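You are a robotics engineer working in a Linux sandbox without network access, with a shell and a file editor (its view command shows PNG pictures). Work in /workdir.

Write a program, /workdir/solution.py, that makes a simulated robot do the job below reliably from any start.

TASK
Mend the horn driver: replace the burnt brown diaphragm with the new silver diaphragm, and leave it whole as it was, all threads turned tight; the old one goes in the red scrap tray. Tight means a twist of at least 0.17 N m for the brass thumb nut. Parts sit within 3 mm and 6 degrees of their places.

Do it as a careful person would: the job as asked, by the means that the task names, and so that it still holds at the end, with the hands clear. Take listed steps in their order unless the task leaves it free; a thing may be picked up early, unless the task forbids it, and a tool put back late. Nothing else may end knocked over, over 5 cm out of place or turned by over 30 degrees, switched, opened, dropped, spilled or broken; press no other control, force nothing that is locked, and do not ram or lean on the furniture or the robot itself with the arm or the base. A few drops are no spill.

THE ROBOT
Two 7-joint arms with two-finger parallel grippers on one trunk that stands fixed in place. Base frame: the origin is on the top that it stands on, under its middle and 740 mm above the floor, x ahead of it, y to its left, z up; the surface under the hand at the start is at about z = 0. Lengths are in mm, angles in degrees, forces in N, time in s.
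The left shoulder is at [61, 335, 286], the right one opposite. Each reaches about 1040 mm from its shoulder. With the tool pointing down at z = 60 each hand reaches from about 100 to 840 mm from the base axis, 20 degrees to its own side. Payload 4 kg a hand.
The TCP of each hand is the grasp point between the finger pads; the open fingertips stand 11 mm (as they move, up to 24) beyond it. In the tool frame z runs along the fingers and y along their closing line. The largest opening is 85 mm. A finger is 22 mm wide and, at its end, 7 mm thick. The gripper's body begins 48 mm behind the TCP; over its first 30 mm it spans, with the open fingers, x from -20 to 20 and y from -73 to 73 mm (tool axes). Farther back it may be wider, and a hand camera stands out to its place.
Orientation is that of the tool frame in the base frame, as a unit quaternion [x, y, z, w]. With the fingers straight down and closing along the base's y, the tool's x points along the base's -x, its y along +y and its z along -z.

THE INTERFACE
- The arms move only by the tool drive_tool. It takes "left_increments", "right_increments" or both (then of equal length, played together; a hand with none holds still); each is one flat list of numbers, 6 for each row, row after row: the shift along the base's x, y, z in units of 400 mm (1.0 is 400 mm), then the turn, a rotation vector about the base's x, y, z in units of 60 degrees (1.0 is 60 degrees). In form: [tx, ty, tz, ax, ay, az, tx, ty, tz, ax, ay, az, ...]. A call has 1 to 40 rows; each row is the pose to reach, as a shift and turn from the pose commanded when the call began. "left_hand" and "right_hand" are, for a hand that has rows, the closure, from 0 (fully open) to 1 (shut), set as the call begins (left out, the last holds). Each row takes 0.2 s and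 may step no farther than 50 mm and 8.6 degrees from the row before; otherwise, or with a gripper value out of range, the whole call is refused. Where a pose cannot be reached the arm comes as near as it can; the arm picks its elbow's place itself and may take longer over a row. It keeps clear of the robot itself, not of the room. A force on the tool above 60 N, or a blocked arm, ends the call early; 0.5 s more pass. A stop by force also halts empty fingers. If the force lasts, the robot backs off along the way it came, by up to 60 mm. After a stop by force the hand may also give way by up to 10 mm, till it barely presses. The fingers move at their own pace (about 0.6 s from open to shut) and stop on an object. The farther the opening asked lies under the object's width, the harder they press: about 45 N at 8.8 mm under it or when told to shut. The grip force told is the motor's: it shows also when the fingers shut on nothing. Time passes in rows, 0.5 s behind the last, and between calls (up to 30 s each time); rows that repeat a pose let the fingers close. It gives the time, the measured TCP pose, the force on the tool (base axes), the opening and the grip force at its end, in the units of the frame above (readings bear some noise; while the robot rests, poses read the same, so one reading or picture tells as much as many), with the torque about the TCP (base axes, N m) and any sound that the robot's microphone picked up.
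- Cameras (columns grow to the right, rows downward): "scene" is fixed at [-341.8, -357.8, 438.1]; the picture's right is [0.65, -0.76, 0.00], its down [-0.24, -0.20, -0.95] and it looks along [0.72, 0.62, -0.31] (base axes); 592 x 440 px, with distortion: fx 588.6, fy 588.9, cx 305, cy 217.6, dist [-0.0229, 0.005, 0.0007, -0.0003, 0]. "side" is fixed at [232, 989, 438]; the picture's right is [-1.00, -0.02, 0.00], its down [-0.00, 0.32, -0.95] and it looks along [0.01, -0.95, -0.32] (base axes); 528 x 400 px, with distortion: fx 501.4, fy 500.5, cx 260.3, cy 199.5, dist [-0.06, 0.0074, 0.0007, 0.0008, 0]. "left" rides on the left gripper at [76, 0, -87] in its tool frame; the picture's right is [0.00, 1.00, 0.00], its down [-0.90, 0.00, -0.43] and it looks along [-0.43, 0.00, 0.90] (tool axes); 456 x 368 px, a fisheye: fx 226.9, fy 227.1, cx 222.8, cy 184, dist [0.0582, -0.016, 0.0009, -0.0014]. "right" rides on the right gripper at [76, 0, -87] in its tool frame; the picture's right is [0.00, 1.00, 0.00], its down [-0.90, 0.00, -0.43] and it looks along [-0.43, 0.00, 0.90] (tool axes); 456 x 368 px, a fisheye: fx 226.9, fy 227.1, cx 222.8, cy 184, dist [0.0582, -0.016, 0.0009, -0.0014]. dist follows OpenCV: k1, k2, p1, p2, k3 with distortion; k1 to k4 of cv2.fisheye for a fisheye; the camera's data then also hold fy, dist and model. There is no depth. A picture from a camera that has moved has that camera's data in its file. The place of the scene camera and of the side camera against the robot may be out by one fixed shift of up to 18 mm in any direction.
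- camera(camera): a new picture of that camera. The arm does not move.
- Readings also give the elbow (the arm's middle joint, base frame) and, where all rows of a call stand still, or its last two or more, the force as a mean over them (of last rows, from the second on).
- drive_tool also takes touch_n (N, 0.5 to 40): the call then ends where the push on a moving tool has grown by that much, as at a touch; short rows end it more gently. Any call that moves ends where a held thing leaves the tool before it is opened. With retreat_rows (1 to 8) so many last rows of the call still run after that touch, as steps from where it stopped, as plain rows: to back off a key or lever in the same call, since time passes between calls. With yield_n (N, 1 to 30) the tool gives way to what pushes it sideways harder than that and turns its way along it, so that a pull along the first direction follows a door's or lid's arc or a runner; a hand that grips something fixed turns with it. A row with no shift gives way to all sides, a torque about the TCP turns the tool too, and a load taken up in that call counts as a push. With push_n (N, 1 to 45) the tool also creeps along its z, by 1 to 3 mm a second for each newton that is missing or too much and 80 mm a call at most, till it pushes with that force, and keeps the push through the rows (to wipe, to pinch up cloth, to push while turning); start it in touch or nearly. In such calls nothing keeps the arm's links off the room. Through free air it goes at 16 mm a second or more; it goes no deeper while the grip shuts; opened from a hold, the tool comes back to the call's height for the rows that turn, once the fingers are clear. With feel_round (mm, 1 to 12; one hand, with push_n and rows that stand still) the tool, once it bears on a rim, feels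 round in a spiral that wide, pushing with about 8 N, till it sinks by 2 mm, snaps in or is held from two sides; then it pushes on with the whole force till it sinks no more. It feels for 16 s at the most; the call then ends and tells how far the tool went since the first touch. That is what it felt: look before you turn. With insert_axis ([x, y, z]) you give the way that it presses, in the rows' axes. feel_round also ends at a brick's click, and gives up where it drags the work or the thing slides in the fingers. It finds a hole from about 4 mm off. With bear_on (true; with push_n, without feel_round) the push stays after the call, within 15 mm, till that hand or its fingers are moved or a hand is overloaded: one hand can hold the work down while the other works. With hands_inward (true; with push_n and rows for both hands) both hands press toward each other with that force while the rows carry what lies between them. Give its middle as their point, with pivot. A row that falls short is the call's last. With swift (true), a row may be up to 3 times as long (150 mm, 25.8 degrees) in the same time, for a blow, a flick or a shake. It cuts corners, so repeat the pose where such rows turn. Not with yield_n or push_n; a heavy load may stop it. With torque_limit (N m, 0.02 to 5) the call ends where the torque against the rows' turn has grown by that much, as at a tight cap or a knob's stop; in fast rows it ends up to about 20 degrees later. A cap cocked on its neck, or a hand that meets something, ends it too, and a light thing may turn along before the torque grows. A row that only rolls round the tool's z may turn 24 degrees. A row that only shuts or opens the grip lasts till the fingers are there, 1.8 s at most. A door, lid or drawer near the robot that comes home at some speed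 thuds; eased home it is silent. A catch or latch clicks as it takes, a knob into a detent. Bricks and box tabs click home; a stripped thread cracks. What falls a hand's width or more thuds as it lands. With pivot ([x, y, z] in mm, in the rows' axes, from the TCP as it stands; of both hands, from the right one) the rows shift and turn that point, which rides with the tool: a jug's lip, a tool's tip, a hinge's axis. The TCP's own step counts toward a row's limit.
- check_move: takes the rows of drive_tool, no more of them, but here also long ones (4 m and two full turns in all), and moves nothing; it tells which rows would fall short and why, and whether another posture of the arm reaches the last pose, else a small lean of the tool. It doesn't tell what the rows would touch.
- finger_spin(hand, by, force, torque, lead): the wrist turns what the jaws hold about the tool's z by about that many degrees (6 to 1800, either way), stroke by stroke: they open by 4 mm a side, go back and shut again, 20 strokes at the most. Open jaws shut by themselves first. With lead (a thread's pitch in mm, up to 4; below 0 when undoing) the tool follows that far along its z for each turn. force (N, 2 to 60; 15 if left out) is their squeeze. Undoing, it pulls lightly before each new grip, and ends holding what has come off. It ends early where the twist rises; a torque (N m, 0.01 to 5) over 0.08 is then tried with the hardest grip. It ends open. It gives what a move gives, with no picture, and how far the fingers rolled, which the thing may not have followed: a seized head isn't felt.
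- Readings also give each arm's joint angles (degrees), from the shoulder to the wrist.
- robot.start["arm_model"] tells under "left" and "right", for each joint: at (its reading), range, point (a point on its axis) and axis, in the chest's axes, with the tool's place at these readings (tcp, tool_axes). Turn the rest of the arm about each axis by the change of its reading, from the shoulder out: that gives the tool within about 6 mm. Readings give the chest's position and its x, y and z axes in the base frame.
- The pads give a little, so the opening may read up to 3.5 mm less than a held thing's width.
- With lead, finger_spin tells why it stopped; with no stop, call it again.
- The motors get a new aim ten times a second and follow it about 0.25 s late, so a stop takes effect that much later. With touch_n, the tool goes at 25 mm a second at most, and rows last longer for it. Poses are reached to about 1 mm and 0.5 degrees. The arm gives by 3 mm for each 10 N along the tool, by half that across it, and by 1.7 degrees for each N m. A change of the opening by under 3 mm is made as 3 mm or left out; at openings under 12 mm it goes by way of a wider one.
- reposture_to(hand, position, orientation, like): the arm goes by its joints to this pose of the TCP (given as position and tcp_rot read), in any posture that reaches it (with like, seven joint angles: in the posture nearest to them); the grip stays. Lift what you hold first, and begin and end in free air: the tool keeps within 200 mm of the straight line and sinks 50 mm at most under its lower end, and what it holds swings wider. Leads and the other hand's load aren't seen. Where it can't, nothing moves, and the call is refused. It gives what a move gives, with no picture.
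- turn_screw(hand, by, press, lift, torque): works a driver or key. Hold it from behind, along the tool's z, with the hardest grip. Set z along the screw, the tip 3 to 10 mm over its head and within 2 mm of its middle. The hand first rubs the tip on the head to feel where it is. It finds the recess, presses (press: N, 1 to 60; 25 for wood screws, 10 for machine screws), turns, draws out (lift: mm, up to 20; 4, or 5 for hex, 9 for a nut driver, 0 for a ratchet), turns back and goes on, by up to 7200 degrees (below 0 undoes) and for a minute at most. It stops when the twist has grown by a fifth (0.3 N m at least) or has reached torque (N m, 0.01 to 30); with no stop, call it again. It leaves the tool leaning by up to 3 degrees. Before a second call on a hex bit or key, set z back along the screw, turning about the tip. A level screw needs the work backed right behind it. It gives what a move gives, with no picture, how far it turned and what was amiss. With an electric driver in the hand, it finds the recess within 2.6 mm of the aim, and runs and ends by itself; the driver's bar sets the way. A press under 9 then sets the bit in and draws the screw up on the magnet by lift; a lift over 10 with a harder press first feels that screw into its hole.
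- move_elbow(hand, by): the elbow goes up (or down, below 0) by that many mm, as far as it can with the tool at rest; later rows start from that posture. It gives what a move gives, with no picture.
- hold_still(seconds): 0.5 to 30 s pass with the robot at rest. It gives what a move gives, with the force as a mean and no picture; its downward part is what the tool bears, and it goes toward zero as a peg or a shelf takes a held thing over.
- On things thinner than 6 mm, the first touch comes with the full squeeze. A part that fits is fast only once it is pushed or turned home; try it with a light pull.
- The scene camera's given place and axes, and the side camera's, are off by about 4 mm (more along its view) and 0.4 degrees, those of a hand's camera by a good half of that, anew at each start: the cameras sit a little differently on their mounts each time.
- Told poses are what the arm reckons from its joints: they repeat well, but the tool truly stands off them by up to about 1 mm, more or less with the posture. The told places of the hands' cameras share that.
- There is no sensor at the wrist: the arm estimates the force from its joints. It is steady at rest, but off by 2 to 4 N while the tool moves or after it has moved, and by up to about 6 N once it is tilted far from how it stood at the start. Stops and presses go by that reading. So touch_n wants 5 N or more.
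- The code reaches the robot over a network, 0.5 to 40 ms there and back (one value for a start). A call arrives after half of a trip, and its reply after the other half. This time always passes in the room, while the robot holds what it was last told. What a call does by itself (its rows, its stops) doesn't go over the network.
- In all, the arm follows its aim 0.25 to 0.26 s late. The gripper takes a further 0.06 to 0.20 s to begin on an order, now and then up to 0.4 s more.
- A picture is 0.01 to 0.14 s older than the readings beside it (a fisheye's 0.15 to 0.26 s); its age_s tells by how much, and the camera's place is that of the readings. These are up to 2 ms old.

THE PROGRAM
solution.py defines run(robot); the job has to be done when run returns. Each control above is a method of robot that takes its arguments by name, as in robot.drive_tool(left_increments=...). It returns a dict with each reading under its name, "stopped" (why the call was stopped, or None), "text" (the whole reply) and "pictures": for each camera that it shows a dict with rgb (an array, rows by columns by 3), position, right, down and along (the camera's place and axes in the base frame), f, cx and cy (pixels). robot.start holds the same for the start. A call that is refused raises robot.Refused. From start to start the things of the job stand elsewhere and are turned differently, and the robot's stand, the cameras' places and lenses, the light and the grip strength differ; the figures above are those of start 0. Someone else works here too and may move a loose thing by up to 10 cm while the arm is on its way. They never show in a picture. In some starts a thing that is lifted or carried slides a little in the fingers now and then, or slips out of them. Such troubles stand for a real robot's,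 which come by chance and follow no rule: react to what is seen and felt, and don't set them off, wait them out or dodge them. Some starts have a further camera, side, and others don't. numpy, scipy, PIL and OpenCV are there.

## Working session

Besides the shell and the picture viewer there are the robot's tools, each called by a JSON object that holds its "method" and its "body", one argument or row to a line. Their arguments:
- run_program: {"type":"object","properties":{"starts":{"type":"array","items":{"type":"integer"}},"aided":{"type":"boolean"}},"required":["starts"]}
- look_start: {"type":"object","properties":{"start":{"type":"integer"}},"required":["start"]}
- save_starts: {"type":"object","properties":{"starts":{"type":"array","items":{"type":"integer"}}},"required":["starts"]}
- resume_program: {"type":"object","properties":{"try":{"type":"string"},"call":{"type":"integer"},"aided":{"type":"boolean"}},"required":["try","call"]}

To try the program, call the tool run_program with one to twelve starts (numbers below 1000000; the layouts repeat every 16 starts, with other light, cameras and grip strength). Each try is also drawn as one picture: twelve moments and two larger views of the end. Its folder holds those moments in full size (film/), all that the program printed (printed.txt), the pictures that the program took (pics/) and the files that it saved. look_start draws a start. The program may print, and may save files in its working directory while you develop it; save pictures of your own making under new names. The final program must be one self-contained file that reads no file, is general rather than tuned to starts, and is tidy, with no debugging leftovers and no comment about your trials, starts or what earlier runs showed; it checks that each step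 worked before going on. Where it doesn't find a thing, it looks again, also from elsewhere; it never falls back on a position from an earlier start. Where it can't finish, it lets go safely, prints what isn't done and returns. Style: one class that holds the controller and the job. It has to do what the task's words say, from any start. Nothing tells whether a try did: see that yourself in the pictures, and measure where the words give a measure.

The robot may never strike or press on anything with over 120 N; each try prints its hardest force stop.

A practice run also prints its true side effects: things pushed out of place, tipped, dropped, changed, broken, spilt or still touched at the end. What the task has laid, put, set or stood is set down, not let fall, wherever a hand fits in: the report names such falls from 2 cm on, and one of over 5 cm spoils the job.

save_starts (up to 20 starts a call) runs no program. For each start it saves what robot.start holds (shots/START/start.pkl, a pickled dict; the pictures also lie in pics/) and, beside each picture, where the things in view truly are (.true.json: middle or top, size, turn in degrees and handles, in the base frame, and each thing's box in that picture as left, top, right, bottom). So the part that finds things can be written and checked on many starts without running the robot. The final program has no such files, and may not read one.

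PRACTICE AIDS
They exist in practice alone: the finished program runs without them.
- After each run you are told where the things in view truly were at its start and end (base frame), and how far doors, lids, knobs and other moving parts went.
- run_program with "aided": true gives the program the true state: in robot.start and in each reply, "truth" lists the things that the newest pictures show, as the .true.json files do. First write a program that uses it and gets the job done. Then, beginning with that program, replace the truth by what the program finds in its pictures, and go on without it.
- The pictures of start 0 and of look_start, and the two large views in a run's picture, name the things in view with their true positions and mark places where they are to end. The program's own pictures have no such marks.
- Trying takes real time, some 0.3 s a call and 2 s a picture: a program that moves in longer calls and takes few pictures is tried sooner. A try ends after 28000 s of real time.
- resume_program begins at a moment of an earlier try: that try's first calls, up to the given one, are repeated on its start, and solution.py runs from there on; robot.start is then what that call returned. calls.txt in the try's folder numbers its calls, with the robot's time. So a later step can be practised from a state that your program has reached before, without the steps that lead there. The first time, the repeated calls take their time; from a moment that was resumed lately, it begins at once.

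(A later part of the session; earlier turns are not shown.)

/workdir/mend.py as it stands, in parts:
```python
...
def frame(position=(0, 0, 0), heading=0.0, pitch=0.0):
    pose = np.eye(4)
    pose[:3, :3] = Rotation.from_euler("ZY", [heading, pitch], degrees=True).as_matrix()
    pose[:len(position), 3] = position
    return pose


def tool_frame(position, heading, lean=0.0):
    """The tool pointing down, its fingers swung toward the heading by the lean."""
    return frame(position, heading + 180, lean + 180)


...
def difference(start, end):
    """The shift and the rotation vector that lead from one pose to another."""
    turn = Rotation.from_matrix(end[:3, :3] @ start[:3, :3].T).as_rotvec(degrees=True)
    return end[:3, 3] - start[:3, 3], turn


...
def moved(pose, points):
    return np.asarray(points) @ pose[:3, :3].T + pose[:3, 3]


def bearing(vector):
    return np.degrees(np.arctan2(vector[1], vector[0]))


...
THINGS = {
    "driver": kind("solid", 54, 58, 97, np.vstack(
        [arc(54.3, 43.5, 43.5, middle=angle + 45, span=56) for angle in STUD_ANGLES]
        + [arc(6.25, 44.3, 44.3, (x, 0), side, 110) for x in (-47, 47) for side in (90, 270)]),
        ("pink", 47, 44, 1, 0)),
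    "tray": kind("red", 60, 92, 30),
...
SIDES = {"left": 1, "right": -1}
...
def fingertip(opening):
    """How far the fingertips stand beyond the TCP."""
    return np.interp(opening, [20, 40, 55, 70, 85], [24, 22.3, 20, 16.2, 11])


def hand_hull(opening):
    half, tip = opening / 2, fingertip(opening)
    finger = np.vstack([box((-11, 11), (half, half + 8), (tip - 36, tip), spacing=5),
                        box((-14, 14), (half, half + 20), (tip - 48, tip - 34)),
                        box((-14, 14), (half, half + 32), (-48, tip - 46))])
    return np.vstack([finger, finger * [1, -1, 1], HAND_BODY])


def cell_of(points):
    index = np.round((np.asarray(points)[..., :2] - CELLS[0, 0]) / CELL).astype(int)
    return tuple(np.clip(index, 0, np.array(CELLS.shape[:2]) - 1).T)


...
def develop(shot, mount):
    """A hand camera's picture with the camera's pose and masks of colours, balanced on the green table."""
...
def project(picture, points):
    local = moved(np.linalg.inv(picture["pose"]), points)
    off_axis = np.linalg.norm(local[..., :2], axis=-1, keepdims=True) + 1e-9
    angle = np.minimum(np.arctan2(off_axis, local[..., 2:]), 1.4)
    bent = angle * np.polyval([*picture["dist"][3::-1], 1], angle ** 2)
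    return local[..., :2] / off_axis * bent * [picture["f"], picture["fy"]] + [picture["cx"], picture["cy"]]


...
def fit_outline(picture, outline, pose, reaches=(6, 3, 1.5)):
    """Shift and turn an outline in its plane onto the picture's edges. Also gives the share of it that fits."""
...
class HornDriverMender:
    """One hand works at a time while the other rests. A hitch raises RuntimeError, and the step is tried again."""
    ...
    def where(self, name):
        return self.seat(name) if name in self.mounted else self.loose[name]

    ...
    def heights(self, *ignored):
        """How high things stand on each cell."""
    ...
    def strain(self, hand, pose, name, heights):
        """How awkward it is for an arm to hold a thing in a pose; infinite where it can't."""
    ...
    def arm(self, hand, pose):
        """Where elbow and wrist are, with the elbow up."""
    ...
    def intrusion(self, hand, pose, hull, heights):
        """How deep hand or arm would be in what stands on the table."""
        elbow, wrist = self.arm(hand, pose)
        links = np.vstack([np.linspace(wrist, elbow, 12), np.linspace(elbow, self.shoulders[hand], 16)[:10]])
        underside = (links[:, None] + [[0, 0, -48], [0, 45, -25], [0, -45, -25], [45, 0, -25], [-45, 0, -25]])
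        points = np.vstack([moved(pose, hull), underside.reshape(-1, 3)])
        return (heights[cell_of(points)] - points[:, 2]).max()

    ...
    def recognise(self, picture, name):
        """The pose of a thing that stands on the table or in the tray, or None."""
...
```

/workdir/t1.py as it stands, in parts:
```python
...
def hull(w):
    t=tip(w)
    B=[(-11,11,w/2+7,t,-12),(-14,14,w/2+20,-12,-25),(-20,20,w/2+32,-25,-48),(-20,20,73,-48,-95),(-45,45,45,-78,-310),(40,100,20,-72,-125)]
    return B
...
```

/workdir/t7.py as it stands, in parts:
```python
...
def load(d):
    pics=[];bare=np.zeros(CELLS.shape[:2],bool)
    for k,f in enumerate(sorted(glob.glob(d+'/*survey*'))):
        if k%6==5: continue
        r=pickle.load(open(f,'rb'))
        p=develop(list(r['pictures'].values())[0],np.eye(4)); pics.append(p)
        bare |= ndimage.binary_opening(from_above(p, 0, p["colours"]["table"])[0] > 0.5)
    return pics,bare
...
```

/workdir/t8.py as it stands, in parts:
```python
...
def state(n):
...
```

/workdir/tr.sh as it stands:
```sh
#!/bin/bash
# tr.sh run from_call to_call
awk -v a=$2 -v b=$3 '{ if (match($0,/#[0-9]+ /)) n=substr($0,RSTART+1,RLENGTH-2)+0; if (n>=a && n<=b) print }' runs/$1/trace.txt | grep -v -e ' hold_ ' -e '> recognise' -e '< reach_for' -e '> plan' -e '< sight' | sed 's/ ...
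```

```bash
cd /workdir && ls runs/011_start13/pics | head -8; cat runs/011_start13/pics/103*.json | head -c 700; cat > ld.py <<'E'
import pickle,glob,json,types,importlib
from mend import *
from PIL import Image,ImageDraw
np.set_printoptions(precision=2,suppress=True,linewidth=200)
def shot(run,k):
    f=sorted(glob.glob(f'/workdir/runs/{run}/pics/{k:03d}_*.png'))[0]
    s=json.load(open(f[:-4]+'.json')); s['rgb']=np.array(Image.open(f).convert('RGB')); return s
def st(run,k): return pickle.load(open(f'/workdir/runs/{run}/s_{k:03d}.pkl','rb'))
def pic(run,k,mount=None):
    s=st(run,k); return develop(shot(run,k),s['mounts'].get(s['hand'],np.eye(4)) if mount is None else mount)
def npics(run): return len(glob.glob(f'/workdir/runs/{run}/s_*.pkl'))
def mender(run,k):
    s=st(run,k); m=HornDriverMender(types.SimpleNamespace(start=pickle.load(open('/workdir/shots/0/start.pkl','rb'))))
    for a in('hand','readings','mounts','loose','mounted','held','leaflet'): setattr(m,a,s[a])
    m.bare=np.unpackbits(s['bare'])[:m.bare.size].reshape(m.bare.shape)>0
    return m
def f(v): return 'None' if v is None else f"<{v[0,3]:.1f} {v[1,3]:.1f} {v[2,3]:.1f} h{bearing(v[:,0]):.1f}>"
def outline_px(p,outline,pose):
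    eye = moved(np.linalg.inv(pose), p["pose"][:3, 3])
    facing = ((eye[:2] - outline[:, :2]) * outline[:, 2:4]).sum(1) > 0
    return project(p,moved(pose,np.c_[outline[:, :2], np.where(facing, outline[:, 4], outline[:, 5])]))
def crop(p,c,r,size=450,marks=(),text=''):
    x,y=int(c[0])-r,int(c[1])-r; s=size/(2*r)
    im=Image.fromarray(np.asarray(p['rgb'])).crop((x,y,x+2*r,y+2*r)).resize((size,size),Image.BICUBIC); d=ImageDraw.Draw(im)
    for pts,col in zip(marks,['red','cyan','yellow','magenta']):
        for q in pts:
            u,v=(q[0]+.5-x)*s,(q[1]+.5-y)*s; d.ellipse((u-1,v-1,u+1,v+1),fill=col)
    d.text((3,3),str(text),fill='yellow'); return im
def sheet(ims,cols=3,out='/tmp/m.png'):
    w,h=ims[0].size; M=Image.new('RGB',(w*min(cols,len(ims)),h*((len(ims)+cols-1)//cols)))
    for k,i in enumerate(ims): M.paste(i,((k%cols)*w,(k//cols)*h))
    M.save(out)
E
python3 - <<'E'
from ld import *
r='011_start13'; O=THINGS['driver'].outline
print({h:np.concatenate(difference(np.eye(4),m)) for h,m in st(r,150)['mounts'].items()})
ims=[]
for k in range(11,115):
    m=mender(r,k); p=pic(r,k)
    if np.linalg.norm(p['pose'][:2,3]-[520.5,125.3])<75 and p['pose'][2,3]>200 and (m.hand not in m.mounts or np.linalg.norm(p['pose'][:2,3]-[520.5,125.3])<15):
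        P=m.recognise(p,'driver'); print(k,m.hand[0],m.hand in m.mounts,len(m.mounted),f(P),None if P is None else round(fit_outline(p,O,P)[1],2),end=' | ')
        if k in (20,103,107): ims.append(crop(p,project(p,np.array([520.5,125.3,44])),85,510,[outline_px(p,O,P),outline_px(p,O,frame((520.5,125.3),53))],k))
sheet(ims)
E
```

```text
000_left.json
000_left.png
000_right.json
000_right.png
000_scene.json
000_scene.png
000_side.json
000_side.png
{"position": [531.4, -72.3, 126.8], "right": [-0.867, -0.4983, 0.0005], "down": [-0.4502, 0.7836, 0.4281], "along": [-0.2138, 0.371, -0.9038], "f": 226.9, "cx": 222.8, "cy": 184.0, "fy": 227.1, "dist": [0.0582, -0.016, 0.0009, -0.0014], "model": "fisheye", "age_s": 0.205}{"position": [519.6, 123.4, 240.9], "right": [0.3884, -0.9215, -0.0019], "down": [-0.8317, -0.3515, 0.4298], "along": [-0.3967, -0.1654, -0.9029], "f": 226.9, "cx": 222.8, "cy": 184.0, "fy": 227.1, "dist": [0.0582, -0.016, 0.0009, -0.0014], "model": "fisheye", "age_s": 0.216}{"position": [589.8, 160.6, 219.3], "right": [-0.1174, -0.9931, 0.0011], "down": [-0.8954, 0.1063, 0.4323], "along": [-0.4294, 0.0497, -0.9017], "f": 22{'left': array([ 0.34,  2.07, -3.31,  0.39,  0.19, -0.1 ]), 'right': array([ 1.07,  1.95,  6.69,  0.14, -0.86,  0.03])}Traceback (most recent call last):
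  File "<stdin>", line 6, in <module>
  File "/workdir/ld.py", line 10, in pic
    s=st(run,k); return develop(shot(run,k),s['mounts'].get(s['hand'],np.eye(4)) if mount is None else mount)
                                ~~~~^^^^^^^
  File "/workdir/ld.py", line 6, in shot
    f=sorted(glob.glob(f'/workdir/runs/{run}/pics/{k:03d}_*.png'))[0]
      ~~~~~~~~~~~~~~~~~~~~~~~~~~~~~~~~~~~~~~~~~~~~~~~~~~~~~~~~~~~~^^^
IndexError: list index out of range
```

View /tmp/m.png

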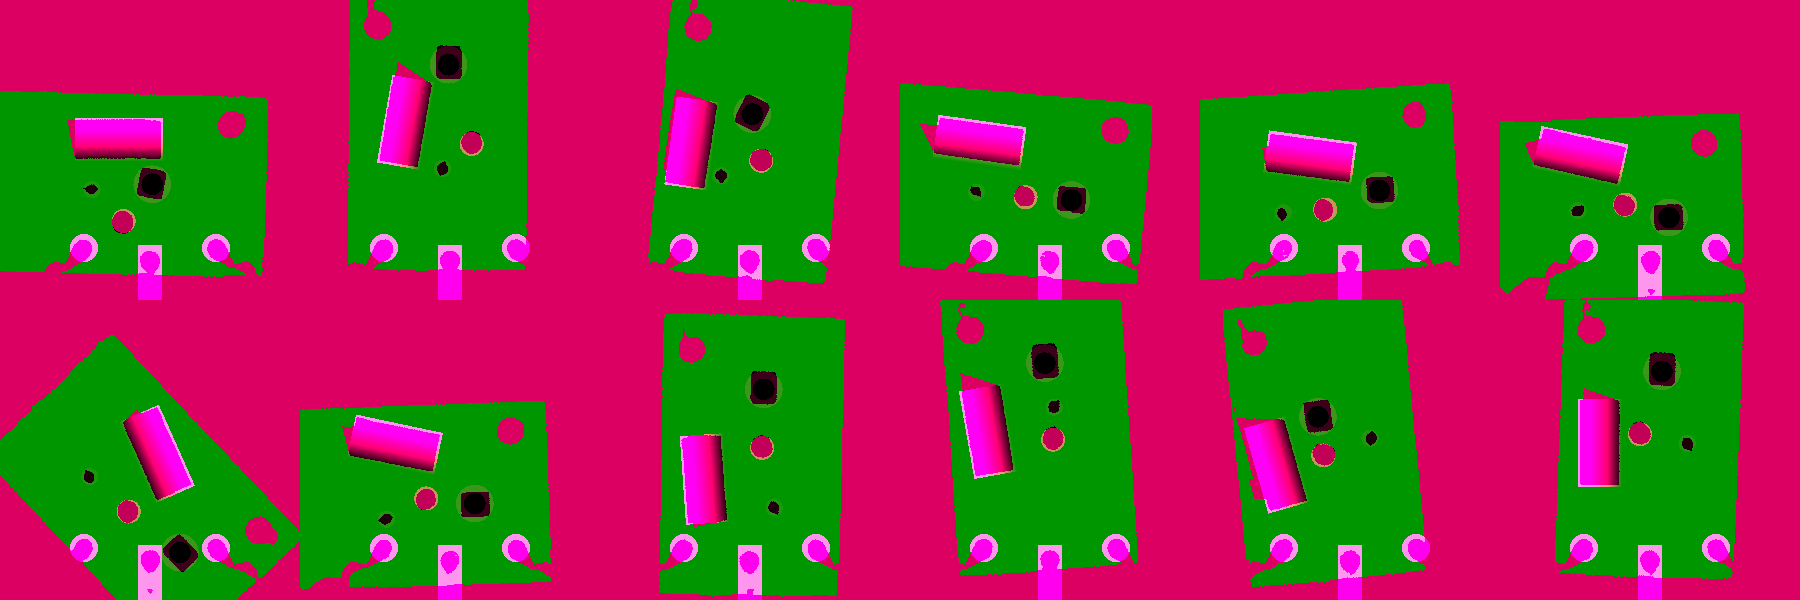

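```bash
cd /workdir && ls runs/011_start13/pics/*.png | xargs -n1 basename | tr '\n' ' ' | cut -c1-700; ls runs/011_start13/pics/*.png | wc -l
```

```text
000_left.png 000_right.png 000_scene.png 000_side.png 009_right.png 013_right.png 017_right.png 022_right.png 027_right.png 032_left.png 036_left.png 040_left.png 045_left.png 050_left.png 054_left.png 057_left.png 061_left.png 064_left.png 072_left.png 075_left.png 080_left.png 089_left.png 093_left.png 098_left.png 1001_left.png 1014_left.png 1022_left.png 1026_left.png 1033_left.png 1038_left.png 103_left.png 1040_left.png 1052_left.png 1060_left.png 1065_left.png 1072_left.png 1077_left.png 1079_left.png 1091_left.png 118_left.png 122_left.png 136_left.png 141_left.png 149_left.png 158_left.png 168_left.png 171_left.png 176_left.png 191_left.png 195_left.png 210_left.png 214_left.png 222
176
```

```bash
cd /workdir && sed -n 8,14p runs/011_start13/calls.txt; python3 - <<'E'
s=open('ld.py').read()
s=s.replace("""    f=sorted(glob.glob(f'/workdir/runs/{run}/pics/{k:03d}_*.png'))[0]""","""    f=sorted([x for x in glob.glob(f'/workdir/runs/{run}/pics/*.png') if '/000_' not in x],key=lambda x:int(x.split('/')[-1].split('_')[0]))[-npics(run):][k-1]""")
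open('ld.py','w').write(s)
E
python3 - <<'E'
from ld import *
r='011_start13'; O=THINGS['driver'].outline
ims=[]
for k in range(11,115):
    m=mender(r,k); p=pic(r,k)
    if np.linalg.norm(p['pose'][:2,3]-[520.5,125.3])<75 and p['pose'][2,3]>200 and (m.hand not in m.mounts or np.linalg.norm(p['pose'][:2,3]-[520.5,125.3])<15):
        P=m.recognise(p,'driver'); print(k,m.hand[0],int(m.hand in m.mounts),len(m.mounted),f(P),None if P is None else round(fit_outline(p,O,P)[1],2),end=' | ')
        if k in (20,103,107): ims.append(crop(p,project(p,np.array([520.5,125.3,44])),85,510,[outline_px(p,O,P),outline_px(p,O,frame((520.5,125.3),53))],k))
sheet(ims)
E
```

```text
8 24.7 s drive_tool
9 25.7 s hold_still
10 25.7 s camera
11 29.1 s drive_tool
12 30.1 s hold_still
13 30.1 s camera
14 33.9 s drive_tool
11 l 0 7 <520.1 126.3 0.0 h52.6> 0.45 | 12 l 0 7 <519.6 127.3 0.0 h53.3> 0.5 | 13 l 0 7 <521.4 126.2 0.0 h53.5> 0.42 | 14 l 0 7 <519.4 125.3 0.0 h52.8> 0.83 | 15 l 0 7 <522.4 125.2 0.0 h52.0> 0.55 | 16 l 0 7 <521.7 125.0 0.0 h53.5> 0.53 | 17 l 0 7 <519.6 126.7 0.0 h52.2> 0.55 | 18 l 0 7 <520.3 124.8 0.0 h51.9> 0.52 | 19 l 0 7 <520.1 124.5 0.0 h53.0> 0.54 | 20 l 1 7 <520.1 124.6 0.0 h53.0> 0.98 | 22 l 1 7 <519.9 124.8 0.0 h53.1> 0.98 | 24 l 1 7 <519.5 124.7 0.0 h53.1> 0.98 | 29 l 1 6 <519.7 125.0 0.0 h53.0> 0.98 | 31 l 1 6 <519.8 125.0 0.0 h53.1> 0.98 | 33 l 1 6 <520.0 125.1 0.0 h53.1> 0.99 | 38 l 1 5 <519.9 124.8 0.0 h53.0> 0.99 | 40 l 1 5 <519.9 124.9 0.0 h53.0> 1.0 | 42 l 1 5 <519.7 125.1 0.0 h53.0> 0.98 | 47 l 1 4 <519.6 124.9 0.0 h53.1> 0.99 | 49 l 1 4 <519.8 124.9 0.0 h53.2> 0.98 | 51 l 1 4 <519.7 125.1 0.0 h53.2> 0.99 | 56 l 1 3 <519.9 125.1 0.0 h53.3> 0.99 | 61 l 1 2 <519.7 125.2 0.0 h53.2> 0.99 | 66 l 1 1 <519.9 124.7 0.0 h53.1> 0.99 | 73 r 0 0 <520.0 126.4 0.0 h48.3>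 0.26 | 74 r 0 0 None None | 75 r 0 0 <522.6 123.9 0.0 h50.2> 0.48 | 76 r 0 0 <520.1 118.1 0.0 h50.4> 0.43 | 77 r 0 0 <520.2 120.3 0.0 h55.3> 0.32 | 78 r 0 0 <523.3 127.0 0.0 h49.2> 0.41 | 79 r 0 0 <515.7 128.8 0.0 h48.5> 0.3 | 80 r 0 0 <519.2 129.1 0.0 h49.1> 0.35 | 88 r 1 0 <520.4 124.3 0.0 h52.6> 0.5 | 89 r 1 0 <520.4 124.3 0.0 h52.7> 0.52 | 90 r 1 1 <519.5 122.5 0.0 h51.6> 0.55 | 94 r 1 1 <519.5 122.4 0.0 h51.5> 0.53 | 95 r 1 1 <519.5 122.5 0.0 h51.5> 0.54 | 96 r 1 2 <519.5 122.7 0.0 h51.6> 0.54 | 97 r 1 2 <519.4 122.4 0.0 h51.6> 0.57 | 101 r 1 2 <519.3 122.6 0.0 h51.5> 0.52 | 102 r 1 2 <519.3 122.6 0.0 h51.5> 0.55 | 103 r 1 3 <519.6 122.6 0.0 h51.5> 0.54 | 107 r 1 3 <519.8 122.7 0.0 h51.7> 0.51 | 108 r 1 3 <520.8 124.4 0.0 h52.6> 0.54 | 109 l 1 4 <519.9 125.0 0.0 h53.1> 1.0 | 111 l 1 4 <519.8 124.8 0.0 h53.1> 0.99 | 113 l 1 4 <520.0 124.9 0.0 h53.1> 0.99 | 
```

View /tmp/m.png

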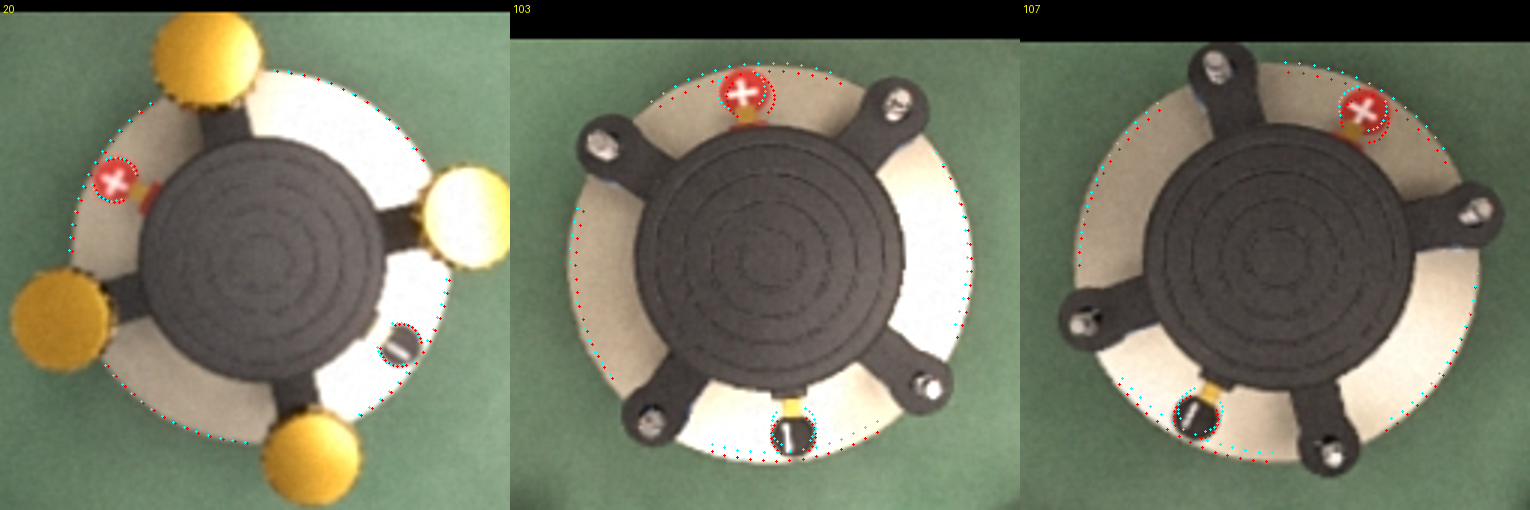

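```bash
cd /workdir && python3 - <<'E'
from ld import *
import t8
np.set_printoptions(precision=1,suppress=True,linewidth=200)
m=t8.state(1); name='old diaphragm'; H=m.heights(name)
print(m.shoulders)
for lean in (47,53,58):
  for hand in SIDES:
    sine=np.sin(np.radians(lean)); c=m.loose['tray'][:2,3]
    pose=frame((*c,4),bearing(c-m.shoulders[hand][:2]))@tool_frame((8*sine,0,3.5+11*sine),0,lean)@frame((0,0,-fingertip(56)))
    e,w=m.arm(hand,pose); hull=hand_hull(68); P=moved(pose,hull); d=H[cell_of(P)]-P[:,2]
    print(lean,hand,np.linalg.norm(w-m.shoulders[hand]).round(),m.intrusion(hand,pose,hull,H).round(1),hull[d.argmax()],m.strain(hand,pose,name,H))
r='011_start4';ims=[]
for k in range(37,43):
    s=st(r,k); p=pic(r,k)
    for t in s['truth'] if isinstance(s['truth'],list) else s['truth']['things']:
        if 'nut' in t['name'] and t['centre'][2]<12: print(k,t); ims.append(crop(p,project(p,np.array(t['centre'])),45,300,text=k))
sheet(ims,6)
E
./tr.sh 011_start4 211 228 140 | sed 's/F\[.*//'
```

```text
{'left': array([ 60.1, 330. , 285.8]), 'right': array([  60.1, -330. ,  285.8])}
47 left 741.0 -0.6 [-14.   47.3 -17.3] inf
47 right 743.0 -0.6 [-14.   47.3 -17.3] inf
53 left 722.0 2.6 [-14.   47.3 -17.3] inf
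53 right 724.0 2.6 [-14.   47.3 -17.3] inf
58 left 709.0 5.4 [-14.   47.3 -17.3] inf
58 right 711.0 5.4 [-14.   47.3 -17.3] inf
37 {'name': 'brass thumb nut', 'centre': [158.0, 273.0, 10.0], 'size': [22.0, 22.0, 25.0], 'yaw': -116.0, 'tilt': 73, 'foot_top_z': [-9.0, 29.0]}
38 {'name': 'brass thumb nut', 'centre': [158.0, 273.0, 10.0], 'size': [22.0, 22.0, 25.0], 'yaw': -116.0, 'tilt': 73, 'foot_top_z': [-9.0, 29.0]}
39 {'name': 'brass thumb nut', 'centre': [158.0, 273.0, 10.0], 'size': [22.0, 22.0, 25.0], 'yaw': -116.0, 'tilt': 73, 'foot_top_z': [-9.0, 29.0]}
40 {'name': 'brass thumb nut', 'centre': [158.0, 273.0, 10.0], 'size': [22.0, 22.0, 25.0], 'yaw': -116.0, 'tilt': 73, 'foot_top_z': [-9.0, 29.0]}
41 {'name': 'brass thumb nut', 'centre': [158.0, 273.0, 10.0], 'size': [22.0, 22.0, 25.0], 'yaw': -116.0, 'tilt': 73, 'foot_top_z': [-9.0, 29.0]}
42 {'name': 'brass thumb nut', 'centre': [158.0, 273.0, 10.0], 'size': [22.0, 22.0, 25.0], 'yaw': -116.0, 'tilt': 73, 'foot_top_z': [-9.0, 29.0]}
 #211 720s <174.5 242.7 76.5 h90.0> 
 ! lower the nut 2 is not in the fingers
 ! set_down the nut 2 is not in the fingers
 ! set_aside the nut 2 is not in the fingers
! unscrew the nut 2 is not in the fingers
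> unscrew (nut 2)
 > sight (nut 2)
 #212 725s <159.6 168.2 86.9 h78.9> 
 #214 PIC 37
 = fit <156.2 274.0 0.0 h0.0> -> (<155.0 274.4 0.0 h17.7>, 0.46)
 < recognise <155.0 274.4 0.0 h17.7>
 > sight (nut 2)
 #215 727s <143.3 198.9 75.4 h80.8> 
 #217 PIC 38
 = fit <156.1 274.1 0.0 h0.0> -> (<155.1 273.2 0.0 h-0.1>, 0.29)
 > search (nut 2)
 #218 732s <149.2 239.2 292.2 h81.2> 
 #220 PIC 39
 #221 738s <146.4 215.6 75.8 h80.8> 
 #223 PIC 40
 = fit <156.4 274.3 0.0 h0.0> -> (<158.0 272.6 0.0 h-7.3>, 0.37)
 < recognise <158.0 272.6 0.0 h-7.3>
 > sight (nut 2)
 #224 740s <146.0 197.9 75.4 h80.8> 
 #226 PIC 41
 = fit <156.4 273.9 0.0 h0.0> -> (<154.9 273.1 0.0 h-0.0>, 0.41)
 < recognise <154.9 273.1 0.0 h-0.0>
< unscrew pic
> unscrew (nut 3)
 > reach_for (nut 3, fn)
 < plan {hand=right grasp=<-0.0 0.0 38.8 h180.0> goal=<291.6 149.0 71.0 h-112.0> direct=True}
 > sight (driver, <291.6 149.0 109.8 h68.0>)
 #227 745s <220.9 60.1 152.5 h68.1> 
 #228 746s move_ <220.9 60.3 152.5 h68.2> 
```

```bash
cd /workdir && python3 - <<'E'
from ld import *
ims=[]
def tr(s): return s['truth'] if isinstance(s['truth'],list) else s['truth']['things']
r='011_start4'
for k in range(26,77):
    s=st(r,k); p=pic(r,k)
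    for t in tr(s):
        if 'nut' in t['name'] and t['centre'][2]<14:
            c=project(p,np.array(t['centre'])); d=np.linalg.norm(p['pose'][:3,3]-t['centre'])
            if d<215 and 30<c[1]<185 and 40<c[0]<410 and (t['tilt']>0 or k<50):
                im=crop(p,c,30,180,text=f"{k} t{t['tilt']}")
                m=~p['colours']['table']; im2=crop(dict(rgb=np.dstack([m*255,p['colours']['brass']*255,m*0]).astype('uint8')),c,30,180)
                ims+= [im,im2]
sheet(ims[:24],8)
E
```

```text
(no output)
```

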